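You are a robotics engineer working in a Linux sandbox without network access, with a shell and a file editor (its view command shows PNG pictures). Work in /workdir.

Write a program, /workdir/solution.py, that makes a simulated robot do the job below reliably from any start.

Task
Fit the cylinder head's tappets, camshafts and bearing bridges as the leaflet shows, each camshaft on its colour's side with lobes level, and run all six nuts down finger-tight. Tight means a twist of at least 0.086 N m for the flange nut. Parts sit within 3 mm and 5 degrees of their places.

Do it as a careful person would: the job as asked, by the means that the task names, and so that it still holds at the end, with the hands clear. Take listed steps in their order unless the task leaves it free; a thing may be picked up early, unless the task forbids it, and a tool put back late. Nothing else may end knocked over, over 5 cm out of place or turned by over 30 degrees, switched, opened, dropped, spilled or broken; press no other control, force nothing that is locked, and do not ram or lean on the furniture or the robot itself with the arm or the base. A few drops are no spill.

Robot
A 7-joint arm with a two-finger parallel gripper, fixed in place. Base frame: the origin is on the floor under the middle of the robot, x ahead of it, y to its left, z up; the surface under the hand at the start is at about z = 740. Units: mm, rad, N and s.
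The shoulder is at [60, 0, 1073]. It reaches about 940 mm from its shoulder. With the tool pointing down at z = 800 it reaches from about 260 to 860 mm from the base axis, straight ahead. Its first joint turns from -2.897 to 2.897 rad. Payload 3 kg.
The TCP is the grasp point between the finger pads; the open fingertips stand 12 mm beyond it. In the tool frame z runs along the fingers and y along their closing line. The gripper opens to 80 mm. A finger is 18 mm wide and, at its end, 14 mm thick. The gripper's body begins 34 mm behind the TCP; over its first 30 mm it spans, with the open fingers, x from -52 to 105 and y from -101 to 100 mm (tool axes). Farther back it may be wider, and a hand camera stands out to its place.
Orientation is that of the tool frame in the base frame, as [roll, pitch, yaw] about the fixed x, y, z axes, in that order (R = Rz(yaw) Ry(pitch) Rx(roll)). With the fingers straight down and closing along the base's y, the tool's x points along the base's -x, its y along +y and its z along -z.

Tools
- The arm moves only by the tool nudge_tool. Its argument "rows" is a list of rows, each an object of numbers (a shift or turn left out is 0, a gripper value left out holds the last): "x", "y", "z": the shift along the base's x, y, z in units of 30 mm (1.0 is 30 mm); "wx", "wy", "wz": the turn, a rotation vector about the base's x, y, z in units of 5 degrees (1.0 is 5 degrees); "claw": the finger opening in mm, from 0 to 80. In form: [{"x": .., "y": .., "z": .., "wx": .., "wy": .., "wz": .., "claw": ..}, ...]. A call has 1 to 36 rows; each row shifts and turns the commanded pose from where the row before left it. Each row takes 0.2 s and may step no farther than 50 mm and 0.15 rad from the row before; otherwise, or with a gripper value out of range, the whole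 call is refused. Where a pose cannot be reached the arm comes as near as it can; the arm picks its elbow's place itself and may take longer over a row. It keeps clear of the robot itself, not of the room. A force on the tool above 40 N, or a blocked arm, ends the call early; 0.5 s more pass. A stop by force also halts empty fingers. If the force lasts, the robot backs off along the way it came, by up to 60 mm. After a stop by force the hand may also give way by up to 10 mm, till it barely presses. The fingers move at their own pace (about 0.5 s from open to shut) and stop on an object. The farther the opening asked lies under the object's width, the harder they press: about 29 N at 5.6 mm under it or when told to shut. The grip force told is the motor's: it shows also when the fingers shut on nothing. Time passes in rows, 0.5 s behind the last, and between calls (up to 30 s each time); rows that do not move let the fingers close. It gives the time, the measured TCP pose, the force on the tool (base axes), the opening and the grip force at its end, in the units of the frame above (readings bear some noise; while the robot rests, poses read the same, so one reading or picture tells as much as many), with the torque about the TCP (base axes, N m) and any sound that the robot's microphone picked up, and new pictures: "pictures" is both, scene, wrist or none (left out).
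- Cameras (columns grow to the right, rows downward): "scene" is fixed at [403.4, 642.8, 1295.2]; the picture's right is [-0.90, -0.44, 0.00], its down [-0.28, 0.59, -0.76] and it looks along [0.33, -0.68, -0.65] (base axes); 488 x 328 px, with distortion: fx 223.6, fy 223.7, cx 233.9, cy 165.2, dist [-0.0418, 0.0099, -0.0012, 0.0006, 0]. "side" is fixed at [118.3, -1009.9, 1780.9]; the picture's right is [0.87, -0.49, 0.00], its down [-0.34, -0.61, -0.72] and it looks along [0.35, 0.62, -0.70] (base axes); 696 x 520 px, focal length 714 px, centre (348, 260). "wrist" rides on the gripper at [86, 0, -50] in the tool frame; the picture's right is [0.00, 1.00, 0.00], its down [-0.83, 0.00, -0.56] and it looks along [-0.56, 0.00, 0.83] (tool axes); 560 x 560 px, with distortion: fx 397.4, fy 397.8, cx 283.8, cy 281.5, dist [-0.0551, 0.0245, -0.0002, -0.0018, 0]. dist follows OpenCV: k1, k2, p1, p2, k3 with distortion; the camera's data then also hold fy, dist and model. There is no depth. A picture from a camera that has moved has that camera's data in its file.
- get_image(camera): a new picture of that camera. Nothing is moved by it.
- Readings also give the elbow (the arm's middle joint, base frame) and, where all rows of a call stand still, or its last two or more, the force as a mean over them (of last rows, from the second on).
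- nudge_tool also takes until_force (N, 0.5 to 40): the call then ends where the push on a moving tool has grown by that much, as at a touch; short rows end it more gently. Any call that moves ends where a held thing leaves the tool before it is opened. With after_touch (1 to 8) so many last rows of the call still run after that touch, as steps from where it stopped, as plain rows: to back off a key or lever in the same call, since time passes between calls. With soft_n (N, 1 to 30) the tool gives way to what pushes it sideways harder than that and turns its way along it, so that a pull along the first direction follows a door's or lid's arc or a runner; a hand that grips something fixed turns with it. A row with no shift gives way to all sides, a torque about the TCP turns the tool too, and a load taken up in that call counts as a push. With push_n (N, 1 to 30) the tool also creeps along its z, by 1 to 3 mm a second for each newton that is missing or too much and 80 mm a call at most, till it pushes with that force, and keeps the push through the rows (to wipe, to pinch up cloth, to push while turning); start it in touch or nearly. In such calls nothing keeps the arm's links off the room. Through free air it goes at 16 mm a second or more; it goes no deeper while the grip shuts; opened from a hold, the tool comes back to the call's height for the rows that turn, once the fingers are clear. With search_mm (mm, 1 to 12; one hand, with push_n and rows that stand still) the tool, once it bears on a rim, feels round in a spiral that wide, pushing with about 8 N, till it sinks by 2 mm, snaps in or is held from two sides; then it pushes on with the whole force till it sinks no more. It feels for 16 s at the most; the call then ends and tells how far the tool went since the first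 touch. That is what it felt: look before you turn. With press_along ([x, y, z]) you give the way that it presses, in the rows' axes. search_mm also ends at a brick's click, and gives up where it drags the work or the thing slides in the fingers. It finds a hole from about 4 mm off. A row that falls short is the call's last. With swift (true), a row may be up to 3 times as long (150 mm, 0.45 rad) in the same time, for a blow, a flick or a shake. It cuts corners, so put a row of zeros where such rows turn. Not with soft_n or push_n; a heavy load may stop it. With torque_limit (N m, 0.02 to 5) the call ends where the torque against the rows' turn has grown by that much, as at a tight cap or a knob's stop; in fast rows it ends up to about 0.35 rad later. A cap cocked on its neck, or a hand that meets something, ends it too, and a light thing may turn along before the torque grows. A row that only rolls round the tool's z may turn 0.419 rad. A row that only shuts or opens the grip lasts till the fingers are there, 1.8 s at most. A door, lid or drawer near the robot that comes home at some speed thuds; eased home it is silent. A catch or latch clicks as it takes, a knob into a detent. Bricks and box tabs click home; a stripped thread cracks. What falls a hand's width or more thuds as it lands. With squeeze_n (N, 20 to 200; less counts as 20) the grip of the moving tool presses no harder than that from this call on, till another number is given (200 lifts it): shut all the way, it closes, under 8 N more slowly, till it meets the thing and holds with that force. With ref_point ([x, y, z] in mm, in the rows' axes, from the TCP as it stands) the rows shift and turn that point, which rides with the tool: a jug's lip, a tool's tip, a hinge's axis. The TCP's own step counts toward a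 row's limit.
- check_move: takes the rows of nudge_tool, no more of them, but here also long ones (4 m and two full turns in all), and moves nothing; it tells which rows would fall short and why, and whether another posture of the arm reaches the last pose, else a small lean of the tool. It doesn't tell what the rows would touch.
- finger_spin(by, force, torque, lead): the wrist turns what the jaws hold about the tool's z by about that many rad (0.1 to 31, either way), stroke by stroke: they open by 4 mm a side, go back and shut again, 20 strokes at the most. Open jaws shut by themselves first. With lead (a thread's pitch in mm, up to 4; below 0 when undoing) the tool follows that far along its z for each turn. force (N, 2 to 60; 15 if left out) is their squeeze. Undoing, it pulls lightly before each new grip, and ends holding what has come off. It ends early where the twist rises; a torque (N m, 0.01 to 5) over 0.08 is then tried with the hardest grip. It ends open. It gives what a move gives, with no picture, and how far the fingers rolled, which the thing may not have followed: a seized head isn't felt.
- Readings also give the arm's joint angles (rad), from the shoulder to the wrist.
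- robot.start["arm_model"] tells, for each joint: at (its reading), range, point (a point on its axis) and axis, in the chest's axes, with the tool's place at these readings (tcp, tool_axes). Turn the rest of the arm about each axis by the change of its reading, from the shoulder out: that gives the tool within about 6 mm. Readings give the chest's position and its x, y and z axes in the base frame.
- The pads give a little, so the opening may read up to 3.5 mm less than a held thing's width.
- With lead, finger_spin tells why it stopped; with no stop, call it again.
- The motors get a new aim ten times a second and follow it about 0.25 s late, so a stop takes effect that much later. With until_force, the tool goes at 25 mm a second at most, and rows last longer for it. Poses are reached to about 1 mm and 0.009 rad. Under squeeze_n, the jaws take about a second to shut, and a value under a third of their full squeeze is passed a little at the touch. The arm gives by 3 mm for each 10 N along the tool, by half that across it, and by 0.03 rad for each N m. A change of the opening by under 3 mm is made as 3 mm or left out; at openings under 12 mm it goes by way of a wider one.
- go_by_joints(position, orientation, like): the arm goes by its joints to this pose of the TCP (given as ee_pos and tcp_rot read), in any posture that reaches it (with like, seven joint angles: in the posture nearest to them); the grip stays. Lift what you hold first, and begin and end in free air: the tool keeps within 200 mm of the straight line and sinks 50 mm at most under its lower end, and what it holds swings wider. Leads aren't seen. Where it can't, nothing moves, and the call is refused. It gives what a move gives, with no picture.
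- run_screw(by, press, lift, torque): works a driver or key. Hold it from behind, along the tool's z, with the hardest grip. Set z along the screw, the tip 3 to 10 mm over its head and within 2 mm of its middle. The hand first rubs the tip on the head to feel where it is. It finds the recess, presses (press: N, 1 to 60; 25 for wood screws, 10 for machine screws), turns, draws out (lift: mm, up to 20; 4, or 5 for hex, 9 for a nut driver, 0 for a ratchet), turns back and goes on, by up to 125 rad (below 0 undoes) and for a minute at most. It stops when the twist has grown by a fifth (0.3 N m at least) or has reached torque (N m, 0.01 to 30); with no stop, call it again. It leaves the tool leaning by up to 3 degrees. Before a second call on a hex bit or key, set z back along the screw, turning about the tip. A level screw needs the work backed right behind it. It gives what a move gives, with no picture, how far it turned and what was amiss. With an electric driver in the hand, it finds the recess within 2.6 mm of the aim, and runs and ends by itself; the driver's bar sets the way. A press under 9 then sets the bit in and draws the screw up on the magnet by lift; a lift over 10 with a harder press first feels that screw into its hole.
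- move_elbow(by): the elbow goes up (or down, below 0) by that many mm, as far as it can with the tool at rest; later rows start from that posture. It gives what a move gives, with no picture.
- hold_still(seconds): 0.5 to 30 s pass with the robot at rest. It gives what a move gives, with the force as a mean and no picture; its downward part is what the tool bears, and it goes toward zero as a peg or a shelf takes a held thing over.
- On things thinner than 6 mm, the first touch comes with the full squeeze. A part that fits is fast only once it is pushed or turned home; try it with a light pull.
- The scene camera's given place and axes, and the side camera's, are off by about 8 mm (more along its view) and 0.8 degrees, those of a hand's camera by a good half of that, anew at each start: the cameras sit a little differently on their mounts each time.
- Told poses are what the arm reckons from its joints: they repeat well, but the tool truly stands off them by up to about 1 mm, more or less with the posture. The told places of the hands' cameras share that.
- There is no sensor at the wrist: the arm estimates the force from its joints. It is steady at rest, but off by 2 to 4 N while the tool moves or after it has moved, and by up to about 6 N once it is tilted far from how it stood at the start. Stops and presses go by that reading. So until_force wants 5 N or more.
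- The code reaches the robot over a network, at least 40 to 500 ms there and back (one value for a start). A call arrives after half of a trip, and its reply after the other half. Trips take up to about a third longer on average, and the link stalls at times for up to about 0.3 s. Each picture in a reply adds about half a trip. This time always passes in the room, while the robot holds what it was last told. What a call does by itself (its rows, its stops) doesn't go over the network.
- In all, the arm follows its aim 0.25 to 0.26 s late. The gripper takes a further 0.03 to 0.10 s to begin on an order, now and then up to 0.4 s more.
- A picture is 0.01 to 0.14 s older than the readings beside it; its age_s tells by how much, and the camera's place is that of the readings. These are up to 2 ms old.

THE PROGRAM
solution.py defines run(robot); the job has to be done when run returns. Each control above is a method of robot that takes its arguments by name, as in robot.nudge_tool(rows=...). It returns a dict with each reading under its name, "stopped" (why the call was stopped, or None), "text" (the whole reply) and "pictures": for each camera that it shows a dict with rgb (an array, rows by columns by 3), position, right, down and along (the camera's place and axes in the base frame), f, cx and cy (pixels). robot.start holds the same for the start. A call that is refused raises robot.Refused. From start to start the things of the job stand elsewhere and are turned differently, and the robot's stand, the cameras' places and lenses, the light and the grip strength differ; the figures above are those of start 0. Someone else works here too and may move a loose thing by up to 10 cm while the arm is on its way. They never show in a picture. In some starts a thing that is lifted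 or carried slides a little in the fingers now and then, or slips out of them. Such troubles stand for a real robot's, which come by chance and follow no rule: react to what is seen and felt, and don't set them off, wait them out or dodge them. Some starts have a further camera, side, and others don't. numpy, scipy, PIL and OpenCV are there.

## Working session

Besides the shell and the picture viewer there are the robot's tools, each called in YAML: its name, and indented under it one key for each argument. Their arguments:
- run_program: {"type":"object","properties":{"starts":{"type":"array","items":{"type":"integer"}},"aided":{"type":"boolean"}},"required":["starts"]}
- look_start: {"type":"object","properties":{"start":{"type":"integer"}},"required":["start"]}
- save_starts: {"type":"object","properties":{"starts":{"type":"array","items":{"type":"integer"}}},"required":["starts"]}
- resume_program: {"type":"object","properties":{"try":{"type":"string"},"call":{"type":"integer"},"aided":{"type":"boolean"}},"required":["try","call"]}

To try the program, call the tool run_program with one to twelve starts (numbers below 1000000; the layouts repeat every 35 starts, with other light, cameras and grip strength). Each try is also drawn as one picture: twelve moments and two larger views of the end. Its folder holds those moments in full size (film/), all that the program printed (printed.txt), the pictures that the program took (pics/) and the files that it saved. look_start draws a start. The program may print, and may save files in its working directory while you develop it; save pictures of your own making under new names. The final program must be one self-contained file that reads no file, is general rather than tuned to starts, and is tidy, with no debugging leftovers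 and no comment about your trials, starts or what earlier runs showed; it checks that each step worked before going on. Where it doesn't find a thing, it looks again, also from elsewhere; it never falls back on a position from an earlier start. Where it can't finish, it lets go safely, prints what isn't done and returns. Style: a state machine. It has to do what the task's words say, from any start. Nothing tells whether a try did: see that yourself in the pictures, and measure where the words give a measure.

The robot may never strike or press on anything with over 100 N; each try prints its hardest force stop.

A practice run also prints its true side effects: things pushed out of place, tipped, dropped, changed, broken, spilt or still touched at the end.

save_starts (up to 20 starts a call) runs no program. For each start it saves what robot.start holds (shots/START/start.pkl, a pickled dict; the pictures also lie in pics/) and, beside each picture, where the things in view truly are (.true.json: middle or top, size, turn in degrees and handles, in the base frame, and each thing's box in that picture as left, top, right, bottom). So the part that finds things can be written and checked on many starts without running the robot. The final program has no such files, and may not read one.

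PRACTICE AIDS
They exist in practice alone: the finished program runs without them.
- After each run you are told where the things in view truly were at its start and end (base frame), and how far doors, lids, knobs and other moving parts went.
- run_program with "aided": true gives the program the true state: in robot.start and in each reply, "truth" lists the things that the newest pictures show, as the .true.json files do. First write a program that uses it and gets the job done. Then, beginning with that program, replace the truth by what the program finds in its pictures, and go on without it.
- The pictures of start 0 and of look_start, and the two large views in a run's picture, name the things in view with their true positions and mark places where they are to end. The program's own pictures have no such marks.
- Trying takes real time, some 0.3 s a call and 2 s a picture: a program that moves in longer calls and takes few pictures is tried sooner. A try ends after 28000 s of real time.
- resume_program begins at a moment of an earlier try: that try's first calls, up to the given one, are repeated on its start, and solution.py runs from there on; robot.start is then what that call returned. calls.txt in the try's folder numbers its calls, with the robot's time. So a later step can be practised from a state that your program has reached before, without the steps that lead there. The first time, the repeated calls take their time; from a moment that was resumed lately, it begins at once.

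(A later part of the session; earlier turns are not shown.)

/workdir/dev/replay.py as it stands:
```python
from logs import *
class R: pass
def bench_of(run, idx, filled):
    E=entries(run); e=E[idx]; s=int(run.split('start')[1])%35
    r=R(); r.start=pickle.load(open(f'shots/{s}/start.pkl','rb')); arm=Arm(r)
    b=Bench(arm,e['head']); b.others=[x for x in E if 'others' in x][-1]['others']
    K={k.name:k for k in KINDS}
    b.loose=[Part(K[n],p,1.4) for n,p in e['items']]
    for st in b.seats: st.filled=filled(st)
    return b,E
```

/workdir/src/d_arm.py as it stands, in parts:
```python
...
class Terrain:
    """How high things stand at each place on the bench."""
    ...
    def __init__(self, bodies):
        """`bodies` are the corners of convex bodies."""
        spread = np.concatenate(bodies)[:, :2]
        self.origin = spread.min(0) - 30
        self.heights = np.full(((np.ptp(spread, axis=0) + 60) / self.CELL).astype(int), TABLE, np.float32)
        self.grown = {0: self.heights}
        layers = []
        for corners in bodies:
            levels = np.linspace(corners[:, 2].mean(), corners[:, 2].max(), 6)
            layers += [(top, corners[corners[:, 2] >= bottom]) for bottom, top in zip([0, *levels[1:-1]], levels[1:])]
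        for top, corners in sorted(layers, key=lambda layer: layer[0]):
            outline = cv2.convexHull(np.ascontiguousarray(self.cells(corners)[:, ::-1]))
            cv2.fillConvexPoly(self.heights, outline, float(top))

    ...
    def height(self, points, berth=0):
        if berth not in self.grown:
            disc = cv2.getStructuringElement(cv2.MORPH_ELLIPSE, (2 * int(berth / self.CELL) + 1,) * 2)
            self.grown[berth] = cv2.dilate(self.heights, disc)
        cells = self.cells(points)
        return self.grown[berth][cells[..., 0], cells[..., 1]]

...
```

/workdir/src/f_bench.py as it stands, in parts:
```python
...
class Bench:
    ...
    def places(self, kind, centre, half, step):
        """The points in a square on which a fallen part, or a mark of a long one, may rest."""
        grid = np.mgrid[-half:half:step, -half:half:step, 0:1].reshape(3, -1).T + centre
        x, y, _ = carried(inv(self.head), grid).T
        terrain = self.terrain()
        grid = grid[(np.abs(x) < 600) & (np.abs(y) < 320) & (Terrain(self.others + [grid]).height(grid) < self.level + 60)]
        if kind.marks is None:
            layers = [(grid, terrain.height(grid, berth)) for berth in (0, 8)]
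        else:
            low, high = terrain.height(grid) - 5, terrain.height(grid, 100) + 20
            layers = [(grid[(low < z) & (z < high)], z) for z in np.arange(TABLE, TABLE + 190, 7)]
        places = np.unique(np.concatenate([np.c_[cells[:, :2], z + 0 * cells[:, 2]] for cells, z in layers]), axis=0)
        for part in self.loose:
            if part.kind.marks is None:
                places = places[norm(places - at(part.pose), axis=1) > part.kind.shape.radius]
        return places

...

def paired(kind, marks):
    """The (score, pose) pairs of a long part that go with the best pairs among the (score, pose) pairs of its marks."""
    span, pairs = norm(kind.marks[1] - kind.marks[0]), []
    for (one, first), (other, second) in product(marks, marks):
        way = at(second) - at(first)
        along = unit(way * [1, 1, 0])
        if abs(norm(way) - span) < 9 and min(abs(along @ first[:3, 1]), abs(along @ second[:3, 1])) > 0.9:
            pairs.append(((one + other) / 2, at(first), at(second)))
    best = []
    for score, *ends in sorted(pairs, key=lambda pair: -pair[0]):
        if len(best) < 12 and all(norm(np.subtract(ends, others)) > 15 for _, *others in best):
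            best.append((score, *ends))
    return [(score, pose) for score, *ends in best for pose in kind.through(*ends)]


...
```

```bash
cd /workdir && cat src/g_job.py; cat dev/hooks.py; cat dev/t_sw.py; cat dev/x_drop.py
```

```text
# ---------------------------------------------------------------- the job

class State(Enum):
    FIND_HEAD = auto()
    CALIBRATE = auto()
    SURVEY = auto()
    CHOOSE = auto()
    APPROACH = auto()
    LOOK_AGAIN = auto()
    GRASP = auto()
    SLIDE = auto()
    CARRY = auto()
    SET_DOWN = auto()
    ALIGN = auto()
    INSERT = auto()
    FASTEN = auto()
    VERIFY = auto()
    INSPECT = auto()
    WITHDRAW = auto()
    DONE = auto()


ABOVE_ALL = TABLE + 305    # the hand stays higher than this until it has seen what stands on the bench
TORQUE = 0.14
SURVEYED = ((300, 80), (260, -130), (100, 270), (-120, 270), (-260, 110), (-320, -100))


class Job:
    """The state machine. Each state has a method of its name, which returns the next state."""

    def __init__(self, robot):
        self.robot, self.arm = robot, Arm(robot)
        self.correction = np.eye(4)
        self.bench = self.move = self.missed_at = None
        self.head_views = []
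        self.searches = 0

    def run(self):
        state = State.FIND_HEAD
        while state is not State.DONE:
            note('==', state.name)  #dev
            state = getattr(self, state.name.lower())()

    # ------------------------------------------------------------ seeing and moving

    def look(self):
        return View(self.robot.get_image(camera='wrist')['pictures']['wrist'], self.arm.opening, self.correction)

    def travel(self, goal, opening=None, then=()):
        """Takes the hand, and what it holds, to a pose from which it can go on through the poses `then`."""
        points = hand_points(round(max(self.arm.opening, opening or 0)))
        if self.holds():
            points = np.r_[points, carried(self.move.held, self.move.part.kind.shape.skin)]
        way = self.arm.route(goal, self.bench.terrain(), points)
        if way is None or not self.arm.reaches(way + list(then)):
            note('no way', way is None, at(goal), np.array(attitude(goal)) / DEG, self.arm.stretch(goal), self.arm.twist(goal), self.arm.reply['joint angles'])  #dev
            return False
        return self.arm.follow(way, 30 if self.holds() else 45, claw=opening)

    def look_at(self, target, distance, pitches, twist=None, lowest=0.0, aside=0.0):
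        """A list with one picture of a target, or an empty one if the arm can't get there."""
        twist = self.arm.twist(self.arm.aim) if twist is None else twist * DEG
        for tool in self.bench.viewpoints(target, distance, pitches, twist, lowest, aside)[:12:2]:
            if self.travel(tool, 80):
                return [self.look()]
        return []

    def holds(self):
        return self.arm.reply['gripper_force'] > 5 and self.arm.opening > 9

    def measure_held(self, view):
        """Finds how the part sits in the fingers. Returns whether the picture shows it there."""
        move, kind = self.move, self.move.part.kind
        starts = twists(x=(0, -3, 3), z=(0, -3, 3, 7), pitch=(0, -7, 7, -14, 14))
        pose, quality = best_fit(kind.shape, view.tool @ move.held, [view], kind.sway, starts, pivot=view.tool)
        note('held', kind.name, f'q{quality:.2f}', six(inv(view.tool) @ pose @ move.grasp.tool), 'w', self.arm.opening)  #dev
        keep('held', view, [(kind.shape, pose)], prior=view.tool @ move.held)  #dev
        if quality > kind.sure:
            move.held = inv(view.tool) @ pose
        return quality > kind.sure

    def head_in(self, view, covers):
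        """The head's pose as a picture shows it. This takes out the arm's error in its present posture."""
        head = self.bench.head
        pose, quality = fit(HEAD, head, [view], (1, 1, 0.7, 0, 0, 0.002), CLOSING_IN, covers + self.bench.fitted()[1:])
        note('head', f'q{quality:.2f}', six(inv(head) @ pose))  #dev
        return pose if quality > 0.3 and alike(pose, head, 3.5, 0.02) else head

    def let_go(self):
        move = self.move
        self.arm.grip(move.part.kind.to_leave(move.grasp))
        self.arm.rise(move.part.kind.peek, 15)

    def missed(self, place):
        self.missed_at = place
        return State.LOOK_AGAIN

    # ------------------------------------------------------------ finding the things

    def find_head(self):
        def sighting(view, centre=(200, 0, DECK), half=750, step=4):
            found = Plan([view], centre, half, step).seek(HEAD, shift(z=DECK), np.arange(0, 360, 6) * DEG, 1)
            return found[0] if found else (0, shift(500, 0, DECK))

        def guesses():
            views = [View(picture, self.arm.opening if camera == 'wrist' else None)
                     for camera, picture in self.robot.start['pictures'].items()]
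            yield from sorted(map(sighting, views), key=lambda found: -found[0])
            for bearing in (0, 45, 90, -45, -90):
                for view in self.look_at(carried(turn(bearing * DEG * Z), (560, 0, DECK)), 450, (26, 18, 10), 0, ABOVE_ALL):
                    yield sighting(view)

        for score, guess in guesses():
            self.bench = Bench(self.arm, guess)
            for view in self.look_at(at(guess), 380, (30, 22, 14), -120, ABOVE_ALL) if score > 0.4 else ():
                note('guess', score, at(guess))  #dev
                score, self.bench.head = sighting(view, at(guess), 260, 3)
                note('seen', score, at(self.bench.head))  #dev
                if score > 0.6:
                    return State.CALIBRATE
        print('The cylinder head was not found: nothing is fitted.')
        return State.DONE

    def calibrate(self):
        head = self.bench.head
        for twist, aside, pitches in ((-130, 95, (30, 22, 14)), (-70, -95, (14, 22, 30)), (0, 0, (34, 26, 18)),
                                      (70, 95, (14, 22, 30)), (130, -95, (30, 22, 14))):
            self.head_views += self.look_at(at(head), 325, pitches, twist, ABOVE_ALL, aside)
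        if len(self.head_views) < 3:
            return State.WITHDRAW
        self.bench.head, self.correction = calibrate(reconcile(head, self.head_views), [], self.head_views, CLOSING_IN)
        note('cal', six(self.bench.head), six(self.correction))  #dev
        return State.SURVEY

    def survey(self):
        bench, first = self.bench, not self.searches
        pitches = (32, 24, 16, 8) if first else (16, 24, 8, 32)
        twist = None if first else 100 * np.cos(2 * self.searches)
        views = [view for x, y in SURVEYED for view in self.look_at(
            carried(bench.head, (x, y, -90)), 430, pitches, twist, ABOVE_ALL * first)]
        self.searches += 1
        if first:
            bench.others = corners_of(other_things(self.head_views + views, bench.head), bench.head)
        bench.update(views, at(bench.head), 540)
        if first:
            marks = [(kind.shape, part.pose) for kind in TAPPET_KINDS.values() for part in bench.candidates(kind)]
            bench.head, self.correction = calibrate(bench.head, marks, self.head_views + views, (6, 5, 4, 3, 3, 2, 2, 2, 1.5))
            note('cal', six(bench.head), six(self.correction))  #dev
            bench.refine(views, bench.loose)
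            for view in self.head_views: keep('cal', view, [(HEAD, bench.head)])  #dev
        for view in views: keep('survey', view, [(p.kind.shape, p.pose) for p in bench.loose], head=bench.head, others=bench.others)  #dev
        inventory(bench)  #dev
        return State.CHOOSE

    def look_again(self):
        spot = np.r_[self.missed_at[:2], self.bench.level + 15]
        twist = self.arm.twist(self.arm.aim) / DEG
        views = self.look_at(spot, 300, (32, 24, 16, 8))
        views += self.look_at(spot, 300, (14, 22, 6), twist - np.copysign(100, twist))
        self.bench.update(views, spot, 260)
        for view in views: keep('again', view, [(p.kind.shape, p.pose) for p in self.bench.loose], head=self.bench.head)  #dev
        inventory(self.bench)  #dev
        return State.CHOOSE

    # ------------------------------------------------------------ taking a part

    def choose(self):
        seats = self.bench.next_seats()
        if not seats or seats[0].step > LAST_STEP:  #dev
            return State.INSPECT  #dev
        if not seats:
            return State.INSPECT
        if min(seat.failures for seat in seats) > 3:
            return State.WITHDRAW
        self.move = self.bench.best_move(seats)
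        if self.move is None:
            return State.SURVEY if self.searches < 4 else State.WITHDRAW
        m = self.move; note('move', m.part.kind.name, at(inv(self.bench.head) @ m.part.pose), m.grasp.use, f'c{m.cost:.1f}', np.array(attitude(m.pick)) / DEG, '->', at(m.seat.pose) if m.seat else 'aside', np.array(attitude(inv(self.bench.head) @ m.place)) / DEG)  #dev
        return State.APPROACH

    def approach(self):
        move, bench = self.move, self.bench
        part, kind = move.part, move.part.kind
        if not self.travel(shift(z=kind.peek) @ move.pick, kind.to_take(move.grasp), [move.pick]):
            bench.shunned.append(move.pick)
            part.misses += 0.25
            return State.CHOOSE
        view = self.look()
        starts = twists(x=(0, -3, 3), y=(0, -3, 3), yaw=(0, 20, -20) if kind is NUT_KIND else (0,))
        freedom = (3, 3, 0.7, 0.04 * (kind in CAMSHAFT_KINDS.values()), 0, kind.slew)
        pose, quality = best_fit(kind.shape, part.pose, [view], freedom, starts, bench.fitted())
        note('peek', f'q{quality:.2f}', six(inv(part.pose) @ pose))  #dev
        keep('peek', view, [(kind.shape, pose)], prior=part.pose)  #dev
        if quality < kind.sure:
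            part.misses += 1
            return self.missed(at(part.pose))
        as_planned = part.measured or alike(pose, part.pose, 3, 4 * DEG)
        move.pick = pose @ inv(part.pose) @ move.pick
        part.pose, part.measured = pose, True
        return State.GRASP if as_planned else State.CHOOSE

    def grasp(self):
        move, arm = self.move, self.arm
        part, kind = move.part, move.part.kind
        over = shift(z=kind.peek) @ move.pick
        arm.follow([over])
        short = arm.feel(move.pick, 8, 5, 2.5)
        note('down', short, six(inv(move.pick) @ arm.measured()))  #dev
        if short < 2.5:
            if move.grasp.use == 'push':
                return State.SLIDE
            arm.grip(0)
            note('grip', arm.opening, arm.reply['gripper_force'])  #dev
            if abs(arm.opening - kind.width) < 2.5:
                self.bench.loose.remove(part)
                move.held = shift(*at(inv(arm.measured()) @ move.pick) * (1, 0, 1)) @ move.held
                return State.SLIDE if move.grasp.use == 'drag' else State.CARRY
            arm.grip(kind.to_take(move.grasp))
        arm.follow([over], 15)
        self.bench.shunned.append(move.pick)
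        part.misses += 1
        return self.missed(at(part.pose))

    def slide(self):
        move = self.move
        self.arm.feel(move.place, 12, 5, 10)
        middle = at(self.arm.aim @ move.held)
        if move.grasp.use == 'push':
            self.arm.follow([shift(*4 * unit(at(move.pick) - at(move.place))) @ self.arm.aim])
        self.let_go()
        return self.missed(middle)

    def carry(self):
        move, arm, kind = self.move, self.arm, self.move.part.kind
        arm.rise(kind.peek - 15, 10)
        if self.holds():
            self.measure_held(self.look())
            goal = move.goal @ inv(move.held)
            height = kind.entry + 7 if move.seat else 20
            if self.travel(shift(z=height) @ goal, then=[goal]):
                return State.ALIGN if move.seat else State.SET_DOWN
        if not self.holds():
            note('LOST', arm.reply['stopped'], at(arm.aim))  #dev
            return self.missed(at(arm.aim))
        self.bench.shunned.append(move.place)
        return self.put_back()

    def put_back(self):
        move = self.move
        move.seat, move.goal = None, move.pick @ inv(move.grasp.tool)
        self.travel(shift(z=20) @ move.goal @ inv(move.held))
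        return State.SET_DOWN

    def set_down(self):
        move = self.move
        self.measure_held(self.look())
        place = move.goal @ inv(move.held)
        self.arm.follow([shift(z=20) @ place], 15)
        self.arm.feel(shift(z=-2) @ place, 6, 2, 5)
        move.part.pose, move.part.measured = move.goal, False
        self.bench.loose.append(move.part)
        self.let_go()
        return State.CHOOSE

    # ------------------------------------------------------------ fitting it

    def align(self):
        move, arm, kind = self.move, self.arm, self.move.part.kind
        for _ in range(4):
            view = self.look()
            if not self.holds():
                return self.missed(at(arm.aim))
            self.measure_held(view)
            head = self.head_in(view, [(kind.shape, view.tool @ move.held)])
            move.place = head @ inv(self.bench.head) @ move.goal @ inv(move.held)
            wanted = shift(z=kind.entry + 7) @ move.place
            error = wanted @ inv(view.tool)
            aside = norm((carried(error, at(view.tool @ move.held)) - at(view.tool @ move.held))[:2])
            note('align', six(inv(view.tool) @ wanted), aside)  #dev
            keep('align', view, [(HEAD, head), (kind.shape, view.tool @ move.held)], head=self.bench.head)  #dev
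            move.bias = arm.aim @ inv(view.tool)
            if aside < 0.6 and norm(turn_of(error)) < 0.012:
                break
            arm.follow([move.bias @ wanted], 10)
        return State.INSERT

    def insert(self):
        move, arm, kind = self.move, self.arm, self.move.part.kind
        end = kind.drop if kind.drop else -2
        short = arm.feel(shift(z=end) @ move.bias @ move.place, kind.push, 2, 4.5)
        gap = at(arm.measured())[2] - at(move.place)[2]
        note('insert', short, 'gap', gap, six(inv(move.place) @ arm.measured()), arm.reply['force'], arm.reply['stopped'])  #dev
        keep('in', self.look(), [])  #dev
        if gap > kind.lodged and self.holds():
            arm.press(8, search_mm=3)
            gap = at(arm.measured())[2] - at(move.place)[2]
            note('search', 'gap', gap, six(inv(move.place) @ arm.measured()), arm.reply['stopped'])  #dev
        if gap > kind.lodged and self.holds():
            move.seat.failures += 1
            arm.follow([shift(z=kind.entry + 7) @ move.place], 10)
            return State.ALIGN if move.seat.failures % 3 else self.put_back()
        if kind is NUT_KIND and self.holds():
            return State.FASTEN
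        self.let_go()
        return State.VERIFY

    def fasten(self):
        arm = self.arm
        for _ in range(4):
            arm.spin(by=31, force=20, torque=TORQUE, lead=1.25)
            note('spin', 'gap', at(arm.measured())[2] - at(self.move.place)[2], six(inv(self.move.place) @ arm.measured())[:22], arm.reply['text'].split('chest axes')[1].split('\n', 1)[1].replace('\n', ' '), arm.reply['joint angles'])  #dev
            keep('spun', self.look(), [])  #dev
            if arm.reply['stopped']:
                break
        arm.rise(NUT_KIND.peek, 15)
        return State.VERIFY

    def verify(self):
        seat, kind = self.move.seat, self.move.part.kind
        view = self.look()
        seated = self.head_in(view, [(kind.shape, self.bench.head @ seat.pose)]) @ inv(self.bench.head) @ self.move.goal
        starts = twists(z=(0, 3, 6), yaw=(0, 20, -20) if kind is NUT_KIND else (0,))
        pose, quality = best_fit(kind.shape, seated, [view], kind.rattle, starts, self.bench.fitted())
        note('verify', f'q{quality:.2f}', six(inv(seated) @ pose))  #dev
        keep('verify', view, [(kind.shape, pose, self.bench.fitted())], prior=seated)  #dev
        seat.filled = True
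        return State.CHOOSE

    def inspect(self):
        for twist in (-60, 60):
            for view in self.look_at(at(self.bench.head), 270, (16, 24, 8), twist):
                keep('inspect', view, self.bench.fitted(), head=self.bench.head)  #dev
        return State.WITHDRAW

    def withdraw(self):
        self.arm.rise(max(0.0, ABOVE_ALL + 30 - at(self.arm.aim)[2]))
        for seat in self.bench.seats:
            if not seat.filled:
                print(f'Not done: the {seat.kind.name} at {at(seat.pose)[:2]} mm from the middle of the head.')
        return State.DONE


def run(robot):
    watch(robot)  #dev
    Job(robot).run()


import pickle, time as _time
np.set_printoptions(precision=1, suppress=True, linewidth=250)
_clock = [0.0]
def watch(robot):
    for name in ('nudge_tool', 'finger_spin', 'hold_still', 'move_elbow'):
        def wrapped(f=getattr(robot, name), **k):
            r = f(**k); _clock[0] = r.get('time', _clock[0])
            if r.get('stopped') and 'as much as was asked' not in r['stopped']: note('STOP', r['stopped'][:160], r['ee_pos'], r['force'])
            if 'heard' in r['text'] or 'sound' in r['text']: note('SOUND', [l for l in r['text'].split('\n') if 'heard' in l or 'sound' in l])
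            return r
        try: setattr(robot, name, wrapped)
        except Exception as e: print('no wrap', e)
def six(p): return str(at(p).round(1)) + str((turn_of(p) / DEG).round(1))
def note(*a):
    with open('notes.txt', 'a') as f: print(f'{_clock[0]:.0f}', *[f'{x:.2f}' if isinstance(x, (float, np.floating)) else x for x in a], file=f)
_kept = [0]
def keep(tag, view, items, **extra):
    d = dict(tag=tag, t=_clock[0], jpg=cv2.imencode('.jpg', view.rgb[..., ::-1], [1, 97, cv2.IMWRITE_JPEG_SAMPLING_FACTOR, cv2.IMWRITE_JPEG_SAMPLING_FACTOR_444])[1].tobytes(), focal=view.focal, centre=view.centre, lens=view.lens, told=view.told, camera=view.camera,
             opening=view.opening, items=[(it[0].name, it[1]) for it in items], **extra)
    with open('log.pkl', 'ab') as f: pickle.dump(d, f)
    note('  #', _kept[0], tag); _kept[0] += 1
def inventory(bench):
    for kind in KINDS:
        ps = [p for p in bench.loose if p.kind is kind]
        if ps or bench.wanted(kind): note('  have', kind.name, bench.wanted(kind), ' '.join(f'{at(inv(bench.head) @ p.pose)[:2].round()}{p.score:.2f}' for p in ps))
from replay import *
def kind_of(n): return TAPPET_KINDS['blue' if 'wide' in n else 'red'] if 'tappet' in n else CAMSHAFT_KINDS[n.split()[0]] if 'cam' in n else BRIDGE_KIND if 'bridge' in n else NUT_KIND
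if __name__=='__main__':
  ims=[]
  for run in sys.argv[2:]:
    b,E=bench_of(run,10,lambda s:False); loose=b.loose
    b.racks={p.kind:p.pose for p in loose if 'cam' in p.kind.name}
    for i,e in enumerate(E[:-1]):
        if e['tag']=='drop' and E[i+1]['tag']=='drop' and sys.argv[1] in e['kind']:
            kind={k.name:k for k in KINDS}[e['kind']]; views=[view_of(e),view_of(E[i+1])]; t0=time.time()
            truth={tuple(t['centre']):t for t in e['truth']+E[i+1]['truth']}
            b.loose=[p for p in loose if any(norm(at(p.pose@shift(-12*('cam' in p.kind.name)))-c)<6 for c in truth)]
            found=b.strays(kind,views,e['spot'],220); out=[]
            for p in found:
                c=at(p.pose@shift(-12*('cam' in kind.name))); t=min([t for t in truth.values() if kind_of(t['name']) is kind],key=lambda t:norm(c-t['centre']),default=None)
                out.append(f"q{p.quality:.2f} s{p.score:.2f}"+(f" d{norm(c-t['centre']):.0f} t{np.arccos(p.pose[2,2])/DEG:.0f}/{t['tilt']}" if t and norm(c-t['centre'])<25 else ' -'))
            print(run[-1],i,kind.name[:3],f'{time.time()-t0:.0f}s',' | '.join(out),flush=True)
            ims.append(label(cv2.resize(overlay(views[0],[(kind.shape,p.pose) for p in found[:1]]),None,fx=0.6,fy=0.6,interpolation=cv2.INTER_AREA),f'{run} {i}'))
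  mont(ims,4,f'pics/sw{sys.argv[2][-1]}.png')

class Dropper(Job):
    def __init__(self, robot):
        super().__init__(robot); self.rng = np.random.default_rng(int(abs(robot.start['ee_pos'][1]) * 10)); self.truth = []
    def look(self):
        r = self.robot.get_image(camera='wrist'); self.truth = r.get('truth')
        v = View(r['pictures']['wrist'], self.arm.opening, self.correction); v.truth = self.truth
        return v
    def carry(self):
        move, arm, kind = self.move, self.arm, self.move.part.kind
        arm.rise(kind.peek - 15, 10)
        if self.holds() and move.seat:
            self.measure_held(self.look())
            goal = shift(z=kind.entry + 7) @ move.goal @ inv(move.held)
            points = np.r_[hand_points(round(arm.opening)), carried(move.held, kind.shape.skin)]
            way = arm.route(goal, self.bench.terrain(), points)
            rows = arm.rows(arm.aim, way, 30, 0.145)
            n = int(self.rng.uniform(0.0, 0.7) * len(rows))
            rows = rows[:n + 3]; rows[n]['claw'] = kind.width + 12.0
            for i in range(0, len(rows), 36): arm.reply = self.robot.nudge_tool(rows=rows[i:i + 36])
            arm.aim = arm.measured()
            move.seat.filled = True
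            spot = at(arm.aim).copy(); note('DROP', kind.name, at(inv(self.bench.head) @ arm.aim))
            arm.rise(50)
            tw = arm.twist(arm.aim) / DEG; spot[2] = self.bench.level + 15
            views = self.look_at(spot, 300, (32, 24, 16, 8), lowest=TABLE + 150) + self.look_at(spot, 300, (14, 22, 6), tw - np.copysign(100, tw), lowest=TABLE + 150)
            for v in views: keep('drop', v, [], truth=v.truth, head=self.bench.head, kind=kind.name, spot=spot)
            return State.CHOOSE
        if not self.holds():
            note('LOST', kind.name, at(arm.aim)); 
            if move.seat: move.seat.filled = True
            return State.CHOOSE
        return super().carry()
    def look_again(self):
        if self.move.seat: self.move.seat.filled = True
        return State.CHOOSE
    def choose(self):
        s = super().choose()
        if s is State.SURVEY:
            for seat in self.bench.next_seats(): seat.filled = True
            return State.CHOOSE
        return s
    def inspect(self):
        bench = self.bench; things = {}
        for tw in (-70, 70):
            for x, y in SURVEYED + ((0, -150), (0, 0)):
                for v in self.look_at(carried(bench.head, (x, y * 0.7, -90)), 380, (16, 24, 8, 32), tw, TABLE + 190):
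                    keep('after', v, [], truth=v.truth, head=bench.head, others=bench.others)
                    for t in v.truth: things[(t['name'], *t['centre'])] = t
        for t in things.values():
            h = carried(inv(bench.head), t['centre'])
            note('TRUTH', t['name'], h.round(), t['yaw'], t['tilt'])
        for t in things.values():
            if t['tilt'] > 20 and t['centre'][2] < 790 and t['centre'][2] > 730:
                for tw in (-60, 60):
                    for v in self.look_at(np.array(t['centre']), 150, (0, 15, 30), tw)[:1]: keep('close', v, [], truth=v.truth, head=bench.head, thing=t)
        return State.WITHDRAW
def run(robot):
    watch(robot)
    Dropper(robot).run()
```

```bash
cd /workdir && cat dev/replay.py dev/logs.py; cat dev/v.py | head -40; cat dev/t_plan.py; ls runs
```

```text
from logs import *
class R: pass
def bench_of(run, idx, filled):
    E=entries(run); e=E[idx]; s=int(run.split('start')[1])%35
    r=R(); r.start=pickle.load(open(f'shots/{s}/start.pkl','rb')); arm=Arm(r)
    b=Bench(arm,e['head']); b.others=[x for x in E if 'others' in x][-1]['others']
    K={k.name:k for k in KINDS}
    b.loose=[Part(K[n],p,1.4) for n,p in e['items']]
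    for st in b.seats: st.filled=filled(st)
    return b,E
from core import *
SH={s.name:s for s in [HEAD,BRIDGE,NUT,*TAPPETS.values(),*CAMSHAFTS.values()]}
def entries(run):
    out=[]
    with open(f'runs/{run}/log.pkl','rb') as f:
        while True:
            try: out.append(pickle.load(f))
            except EOFError: return out
def view_of(e):
    rgb=cv2.imdecode(np.frombuffer(e['jpg'],np.uint8),1)[...,::-1].copy(); T=e['told']
    v=View(dict(rgb=rgb,f=e['focal'][0],fy=e['focal'][1],cx=e['centre'][0],cy=e['centre'][1],dist=e['lens'],position=at(T),right=T[:3,0],down=T[:3,1],along=T[:3,2]),e['opening'],inv(T)@e['camera'])
    return v
def items_of(e): return [(SH[n],p) for n,p in e['items']]
from logs import *
# v.py [-s scale] [-c cols] [-z half] [-n] run:idx,idx ...
a=sys.argv[1:]; sc=0.8; nc=4; zoom=None; draw=True; ims=[]
while a[0][0]=='-':
    o=a.pop(0)
    if o=='-n': draw=False
    elif o=='-s': sc=float(a.pop(0))
    elif o=='-c': nc=int(a.pop(0))
    elif o=='-z': zoom=float(a.pop(0))
for spec in a:
    run,idx=spec.split(':'); E=entries(run)
    for i in ([k for k,e in enumerate(E) if e['tag']==idx] if idx.isalpha() else map(int,idx.split(','))):
        e=E[i]; v=view_of(e); it=items_of(e)
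        im=crop(v,it,at(it[-1][1]) if it else at(v.tool),zoom,560,draw=draw) if zoom else overlay(v,it if draw else [],gamma=0.75)
        ims.append(label(cv2.resize(im,None,fx=sc,fy=sc,interpolation=cv2.INTER_AREA),f'{run} {i} {e["tag"]} {e["t"]:.0f}'))
mont(ims,min(nc,len(ims)))
from core import *
H,TR=pickle.load(open('dev/lay.pkl','rb'))
class R: pass
def build(s):
    r=R(); r.start=pickle.load(open(f'shots/{s}/start.pkl','rb')); arm=Arm(r)
    yaw=heading(H[s][:,0]); loc=carried(turn(-yaw*Z),at(H[s])); loc[:2]=np.round(loc[:2]/25)*25; loc[2]=840; head=flat(*carried(turn(yaw*Z),loc),yaw)
    b=Bench(arm,head)
    for t in TR[s]:
        n=t['name']; k=TAPPET_KINDS['blue' if 'wide' in n else 'red'] if 'tappet' in n else CAMSHAFT_KINDS[n.split()[0]] if 'cam' in n else BRIDGE_KIND if 'bridge' in n else NUT_KIND
        p=flat(*t['centre'][:2],740+k.rest,t['yaw']*DEG)@shift(12 if 'cam' in n else 0); b.loose.append(Part(k,p))
        if 'cam' in n: b.racks[k]=p
    return b
if __name__=='__main__':
  for s in map(int,sys.argv[1:]):
    b=build(s); out=[]; t=time.time()
    for it in range(30):
        op=[x for x in b.seats if not x.filled]
        if not op: break
        seats=[x for x in op if x.step==op[0].step]; parts=[p for p in b.loose if any(p.kind is x.kind for x in seats)]
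        m=b.best_move(seats) if parts else None
        if m is None:
            if parts: out.append(f'STUCK {parts[0].kind.name} {[carried(inv(b.head),at(p.pose))[:2].round() for p in parts]}')
            for x in seats: x.filled=True
            b.loose=[p for p in b.loose if p not in parts]; continue
        a=np.array(attitude(m.pick))/DEG
        if m.cost>10: out.append(f"{m.part.kind.name}{carried(inv(b.head),at(m.part.pose))[:2].round()} c{m.cost:.1f} p{a[1]:.0f} r{a[2]:.0f} y{at(m.grasp.tool)[1]:.0f} "+('' if m.seat else 'ASIDE '+m.grasp.use))
        if m.seat: m.seat.filled=True; b.loose.remove(m.part)
        else: m.part.pose=m.place@m.held
        b.arm.aim=m.place
    if out: print(s,round(time.time()-t),'; '.join(out)[:420],flush=True)
003_start13
004_start13
005_start13
006_start13
007_start13
008_start0
008_start10
008_start19
008_start31
009_start0
009_start13
010_start35
010_start49
010_start63
010_start65
011_start1
011_start2
011_start3
011_start5
012_start5
```

```bash
cd /workdir && cat dev/core.py | head -30 && python3 - <<'E'
import re
p='src/d_arm.py'; s=open(p).read()
s=s.replace("spread = np.concatenate(bodies)[:, :2]","spread = np.concatenate(bodies or [X[None]])[:, :2]"); open(p,'w').write(s)
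p='src/f_bench.py'; s=open(p).read()
s=s.replace("Terrain(self.others + [grid]).height(grid)","Terrain(self.others).height(grid)").replace("\n\n\n\n\ndef paired","\n\n\ndef paired"); open(p,'w').write(s)
E
timeout 560 python3 dev/t_sw.py cam 011_start1 011_start2 011_start3 011_start5
```

```text
import glob as _g, os as _o
_d=_o.path.dirname(_o.path.abspath(__file__))+'/../src/'
for _f in sorted(_g.glob(_d+'[a-y]_*.py')): exec(compile(open(_f).read(),_f,'exec'))
import pickle, time, json, sys
np.set_printoptions(precision=2,suppress=True,linewidth=200)
def overlay(view,items,s=1.0,gamma=1.0,rot=True):
    im=cv2.resize(np.ascontiguousarray(view.rgb[...,::-1]),None,fx=s,fy=s,interpolation=cv2.INTER_CUBIC)
    if gamma!=1: im=(255*(im/255.)**gamma).astype(np.uint8)
    for it in items:
        shape,pose=it[:2]; covers=it[2] if len(it)>2 else ()
        e=traced_in(pose,shape.edges(carried(inv(pose),at(view.camera))))[:,0]; e=e[view.shows(e,covers)]
        for p in view.project(e)[0]: cv2.circle(im,tuple(int(v) for v in np.round(((p+.5)*s-.5)*16)),12,(0,255,0),-1,cv2.LINE_AA,4)
    return cv2.rotate(im,cv2.ROTATE_180) if rot else im
def label(im,t): 
    im=np.ascontiguousarray(im); cv2.putText(im,str(t),(3,15),0,0.5,(0,255,255),1); return im
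def mont(ims,nc,out='pics/a.png',scale=1.0):
    ims=[cv2.resize(i,None,fx=scale,fy=scale,interpolation=cv2.INTER_CUBIC if scale>1 else cv2.INTER_AREA) for i in ims]
    while len(ims)%nc: ims.append(np.zeros_like(ims[0]))
    cv2.imwrite(out,np.vstack([np.hstack(ims[r*nc:(r+1)*nc]) for r in range(len(ims)//nc)]))
def xyyaw(p): return np.r_[at(p),heading(p[:,0])/DEG]
def crop(view,items,P,half,size=300,gamma=0.7,draw=True):
    c=view.project(np.array(P,float))[0]; S=size/2/half; M=np.array([[-S,0,size/2+S*c[0]],[0,-S,size/2+S*c[1]]])
    im=cv2.warpAffine(np.ascontiguousarray(view.rgb[...,::-1]),M,(size,size),flags=cv2.INTER_CUBIC); im=(255*(im/255.)**gamma).astype(np.uint8)
    for it in items if draw else []:
        shape,pose=it[:2]; covers=it[2] if len(it)>2 else ()
        e=traced_in(pose,shape.edges(carried(inv(pose),at(view.camera))))[:,0]; e=e[view.shows(e,covers)]
        for p in view.project(e)[0]: cv2.circle(im,tuple(int(v) for v in np.round((M[:,:2]@p+M[:,2])*16)),14,(0,255,0),-1,cv2.LINE_AA,4)
    return im
1 36 blu 9s q0.17 s1.34 - | q0.14 s1.12 -
1 40 red 10s q0.16 s1.21 d20 t55/22 | q0.08 s1.15 - | q0.13 s0.74 -
2 46 blu 14s q0.76 s2.71 d2 t27/26 | q0.20 s1.45 - | q0.22 s1.45 -
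2 50 red 10s q0.32 s1.64 - | q0.22 s1.44 -
3 42 blu 7s q0.17 s1.33 -
3 46 red 7s q0.14 s1.29 -
5 42 blu 13s q0.14 s1.27 - | q0.14 s1.19 - | q0.11 s1.15 -
5 46 red 15s q0.65 s2.26 d1 t131/129 | q0.25 s1.45 - | q0.15 s1.30 -
```

View /workdir/pics/sw1.png

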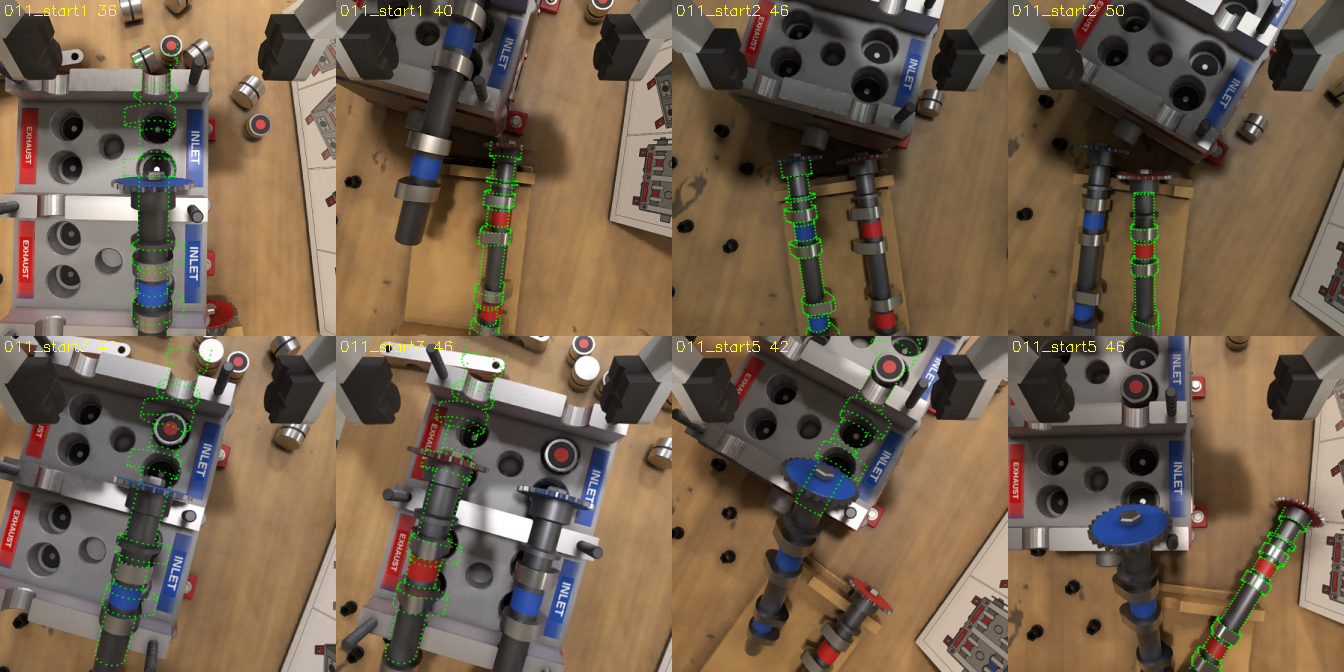

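```bash
cd /workdir && grep -h "spin" runs/010_start63/notes.txt | cut -c1-420 | head -8; grep -h "no way" runs/01*/notes.txt | cut -c1-220 | head -12; grep -h STOP runs/01*/notes.txt | cut -d' ' -f2-14 | sort | uniq -c | sort -rn | head; ls dev; cat n
```

```text
513 spin gap 2.83 [ 0.7  0.1 -2.8][ -0.4 fingers rolled: 20.246 strokes: 7 [0.305, -0.063, 0.227, 2.642, 0.037, 0.552, 1.637]
587 spin gap -1.17 [ 1.1 -0.2  1.2][  1.1 fingers rolled: 17.104 strokes: 8 stopped: the twist at the wrist rose to the torque asked for [0.312, -0.052, 0.222, 2.644, 0.033, 0.536, -0.689]
666 spin gap 2.67 [-1.3 -0.4 -2.7][  0.4 fingers rolled: 18.5 strokes: 7 [0.178, -0.113, 0.611, 2.688, 0.112, 0.536, 2.072]
733 spin gap -1.73 [-0.5 -0.8  1.7][  1.1 fingers rolled: 18.5 strokes: 7 [0.262, -0.094, 0.522, 2.69, 0.063, 0.524, 1.765]
754 spin gap -1.23 [-1.6  0.4  1.2][  0.4 fingers rolled: 0.733 strokes: 2 stopped: the twist at the wrist rose to the torque asked for [0.492, -0.084, 0.286, 2.684, 0.019, 0.531, -1.576]
834 spin gap 3.56 [-0.4 -0.1 -3.6][  -1. fingers rolled: 19.024 strokes: 7 [0.702, 0.248, 0.07, 2.218, -0.028, 0.67, 1.763]
908 spin gap 0.26 [-0.6 -0.4 -0.3][  1.9 fingers rolled: 18.012 strokes: 8 stopped: the twist at the wrist rose to the torque asked for [0.532, 0.257, 0.241, 2.227, -0.112, 0.648, 0.721]
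1000 spin gap 2.96 [ 0.   1.2 -3. ][ 0.5  fingers rolled: 19.373 strokes: 7 [0.225, 0.038, 0.098, 2.517, -0.028, 0.592, 1.651]
569 no way False [ 661.1  411.6 1046.6] [-30.  16.  -0.] 692.53 -1.91 [2.068, -0.311, -1.831, 1.976, -0.164, 1.333, 0.583]
569 no way False [ 657.8  399.5 1046.6] [ 0. 16.  0.] 708.35 -1.37 [2.068, -0.311, -1.831, 1.976, -0.164, 1.333, 0.583]
569 no way False [ 658.7  393.2 1046.6] [15. 16.  0.] 713.10 -1.10 [2.068, -0.311, -1.831, 1.976, -0.164, 1.333, 0.583]
569 no way False [ 616.9  399.5 1040.4] [0. 8. 0.] 647.75 -1.41 [2.068, -0.311, -1.831, 1.976, -0.164, 1.333, 0.583]
569 no way False [ 619.1  416.3 1040.4] [-15.   8.  -0.] 653.01 -1.69 [2.068, -0.311, -1.831, 1.976, -0.164, 1.333, 0.583]
569 no way False [ 682.1  375.2 1046.6] [90. 16.  0.] 695.83 0.24 [2.068, -0.311, -1.831, 1.976, -0.164, 1.333, 0.583]
569 no way False [ 503.1  548.7 1046.6] [15. 16.  0.] 693.68 -1.41 [2.068, -0.311, -1.831, 1.976, -0.164, 1.333, 0.583]
569 no way False [ 505.5  542.9 1046.6] [30. 16.  0.] 698.81 -1.15 [2.068, -0.311, -1.831, 1.976, -0.164, 1.333, 0.583]
569 no way False [ 509.4  537.8 1046.6] [45. 16. -0.] 701.23 -0.87 [2.068, -0.311, -1.831, 1.976, -0.164, 1.333, 0.583]
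569 no way False [ 526.5  530.7 1046.6] [90. 16.  0.] 691.39 -0.06 [2.068, -0.311, -1.831, 1.976, -0.164, 1.333, 0.583]
569 no way False [ 470.1  522.4 1040.4] [30.  8. -0.] 631.00 -1.17 [2.068, -0.311, -1.831, 1.976, -0.164, 1.333, 0.583]
569 no way False [ 532.8  531.6 1046.6] [105.  16.  -0.] 683.39 0.20 [2.068, -0.311, -1.831, 1.976, -0.164, 1.333, 0.583]
     10 STOP stopped in row 5: it sank and bears again, or is held
      2 STOP stopped in row 6: the force on the tool passed its limit
      2 STOP stopped in row 2: the force on the tool passed its limit
      2 STOP stopped in row 1: the force on the tool passed its limit
      1 STOP the twist at the wrist rose to the torque asked for [596.9,
      1 STOP the twist at the wrist rose to the torque asked for [525.9,
      1 STOP the twist at the wrist rose to the torque asked for [499.4,
      1 STOP the twist at the wrist rose to the torque asked for [455.2,
      1 STOP the twist at the wrist rose to the torque asked for [428.7,
      1 STOP the twist at the wrist rose to the torque asked for [356.9,
base0.py
collect.py
core.py
fithead.py
fitnut.py
fitparts.py
handview.py
heads0.pkl
hooks.py
lay.pkl
log67.pkl
logs.py
mont.py
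ortho.py
par13.pkl
replay.py
t_cal.py
t_cal2.py
t_det.py
t_det2.py
t_hand.py
t_head.py
t_lay.py
t_leaf.py
t_lens.py
t_plan.py
t_rim.py
t_stuck.py
t_sw.py
t_x.py
t_z.py
tri.py
v.py
vis0.py
x_drop.py
#!/bin/bash
# n run from to : notes between robot times
awk -v a=${2:-0} -v b=${3:-99999} '$1>=a && $1<=b' /workdir/runs/$1/notes.txt | grep -v '==' | sed 's/the force on the tool changed.*/TOUCH/; s/  */ /g; s/\[ /[/g' | cut -c1-${4:-170}
```

```bash
cd /workdir && cat solution.py | tail -40; grep -h "verify" runs/010*/notes.txt runs/009*/notes.txt | grep -v '#' | cut -d' ' -f3- | sort | head -14; grep -h " held" runs/010*/notes.txt runs/009*/notes.txt | grep -v '#' | grep -v STOP | awk '{for(i=1;i<=NF;i++) if($i ~ /^q0/) print $i, $0}' | sort | head -12 | cut -c1-110;  grep -h " peek" runs/010*/notes.txt runs/009*/notes.txt | grep -v '#' | cut -d' ' -f3- | sort | head -8
```

```text
import numpy as np
def run(robot):
    r = robot.start
    print(r['joint angles'], r['ee_pos'], r['tcp_rot'], r['elbow'])
    r = robot.nudge_tool(rows=[{'z': 1.0}] * 10); print('up', r['joint angles'], r['ee_pos'], r['elbow'])
    print(robot.check_move(rows=[{'x': 0, 'y': 10.0}])['text'])
    r = robot.move_elbow(by=100); print('elbow', r['joint angles'], r['ee_pos'], r['elbow'], r['stopped'])
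    print(robot.check_move(rows=[{'x': 0, 'y': 10.0}])['text'])
    q = r['joint angles']; b = float(np.arctan2(r['ee_pos'][1], r['ee_pos'][0] - 60))
    r = robot.go_by_joints(position=r['ee_pos'], orientation=r['tcp_rot'], like=[b, 0.0, 0.0, 2.0, 0.0, 1.1, q[6]])
    print('joints', r['joint angles'], r['ee_pos'], r['elbow'], r['stopped'], r['time'])
q0.17 [ 0.1 -0.4  2.1][ 0.5  0.2 -0. ]
q0.18 [-0.1 -0.6 -1.2][ 0.7 -0.3  0. ]
q0.21 [ 0.  -0.1 -0.4][ 0.1  0.1 -0. ]
q0.23 [ 0.1 -0.2 -0.3][ 0.2  0.3 -0. ]
q0.41 [ 0.  -0.   6.8][ 0.1 -1.1  0. ]
q0.63 [-0.  -0.   0.2][-2.2 -0.2  0. ]
q0.63 [0.9 0.  0. ][-1.2 -0.   0.1]
q0.65 [-0.3 -0.1 -0.4][-0.   0.  -6.9]
q0.73 [-0.6  0.2  0.9][-0.4 -0.1 -0.3]
q0.74 [ 0.  -0.1 -0.2][-1.5  0.   0. ]
q0.74 [-0.3  0.2  0.2][ -0.    0.  -10.2]
q0.74 [-0.3 -0.1  0.1][-1.2 -0.1  0. ]
q0.75 [ 0.  -0.   0.2][-0.5 -0.2  0. ]
q0.76 [-0.6 -0.3  1. ][-0.5 -0.1  0.3]
q0.26 182 held blue tappet q0.26 [-0.6 -0.4 -0.7][ 0.2 -2.4 -0. ] w 31.20
q0.26 185 held blue tappet q0.26 [-4.6 -0.7  0.6][ 0.3 -1.1 -0. ] w 31.20
q0.26 348 held red tappet q0.26 [-0.5 -0.1 -2.8][ 0.  -7.6  0. ] w 27.00
q0.27 262 held red tappet q0.27 [-1.1 -0.1 -3.1][0.  3.4 0. ] w 27.00
q0.27 268 held red tappet q0.27 [-2.7 -0.7  1. ][ 0.3 -7.4  0. ] w 27.00
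q0.28 267 held red tappet q0.28 [ 1.7 -0.2 -3.4][ -0. -13.  -0.] w 27.00
q0.28 270 held red tappet q0.28 [-1.  -0.1 -3.2][0.2 2.5 0. ] w 27.00
q0.28 297 held red tappet q0.28 [-1.2 -0.5  0.4][ 0.2 -6.8  0. ] w 27.00
q0.28 336 held red tappet q0.28 [-3.7 -0.4 -3. ][ 0.3 16.  -0. ] w 27.00
q0.28 380 held red tappet q0.28 [ 0.8  0.1 -4.3][0.2 1.7 0. ] w 27.00
q0.28 388 held red tappet q0.28 [ 3.5  0.  -1.4][-0.   0.7  0. ] w 27.00
q0.29 186 held blue tappet q0.29 [-2.8 -0.2 -4.1][0.4 3.  0. ] w 31.20
q0.01 [2.1 0.9 0.1][0. 0. 0.]
q0.03 [-4.2 -0.1  0. ][0.  0.  1.2]
q0.15 [ 1.1 -2.5  0.7][ 0.1 -0.   0.2]
q0.16 [ 2.2  3.  -0.2][-0.   0.   0.7]
q0.16 [ 2.3  2.8 -0.1][0. 0. 0.]
q0.17 [-0.3 -3.7 -0. ][0. 0. 0.]
q0.18 [0.7 4.9 0.1][ 0.  -0.   1.3]
q0.21 [-3.9  0.1 -0.3][0. 0. 0.]
```

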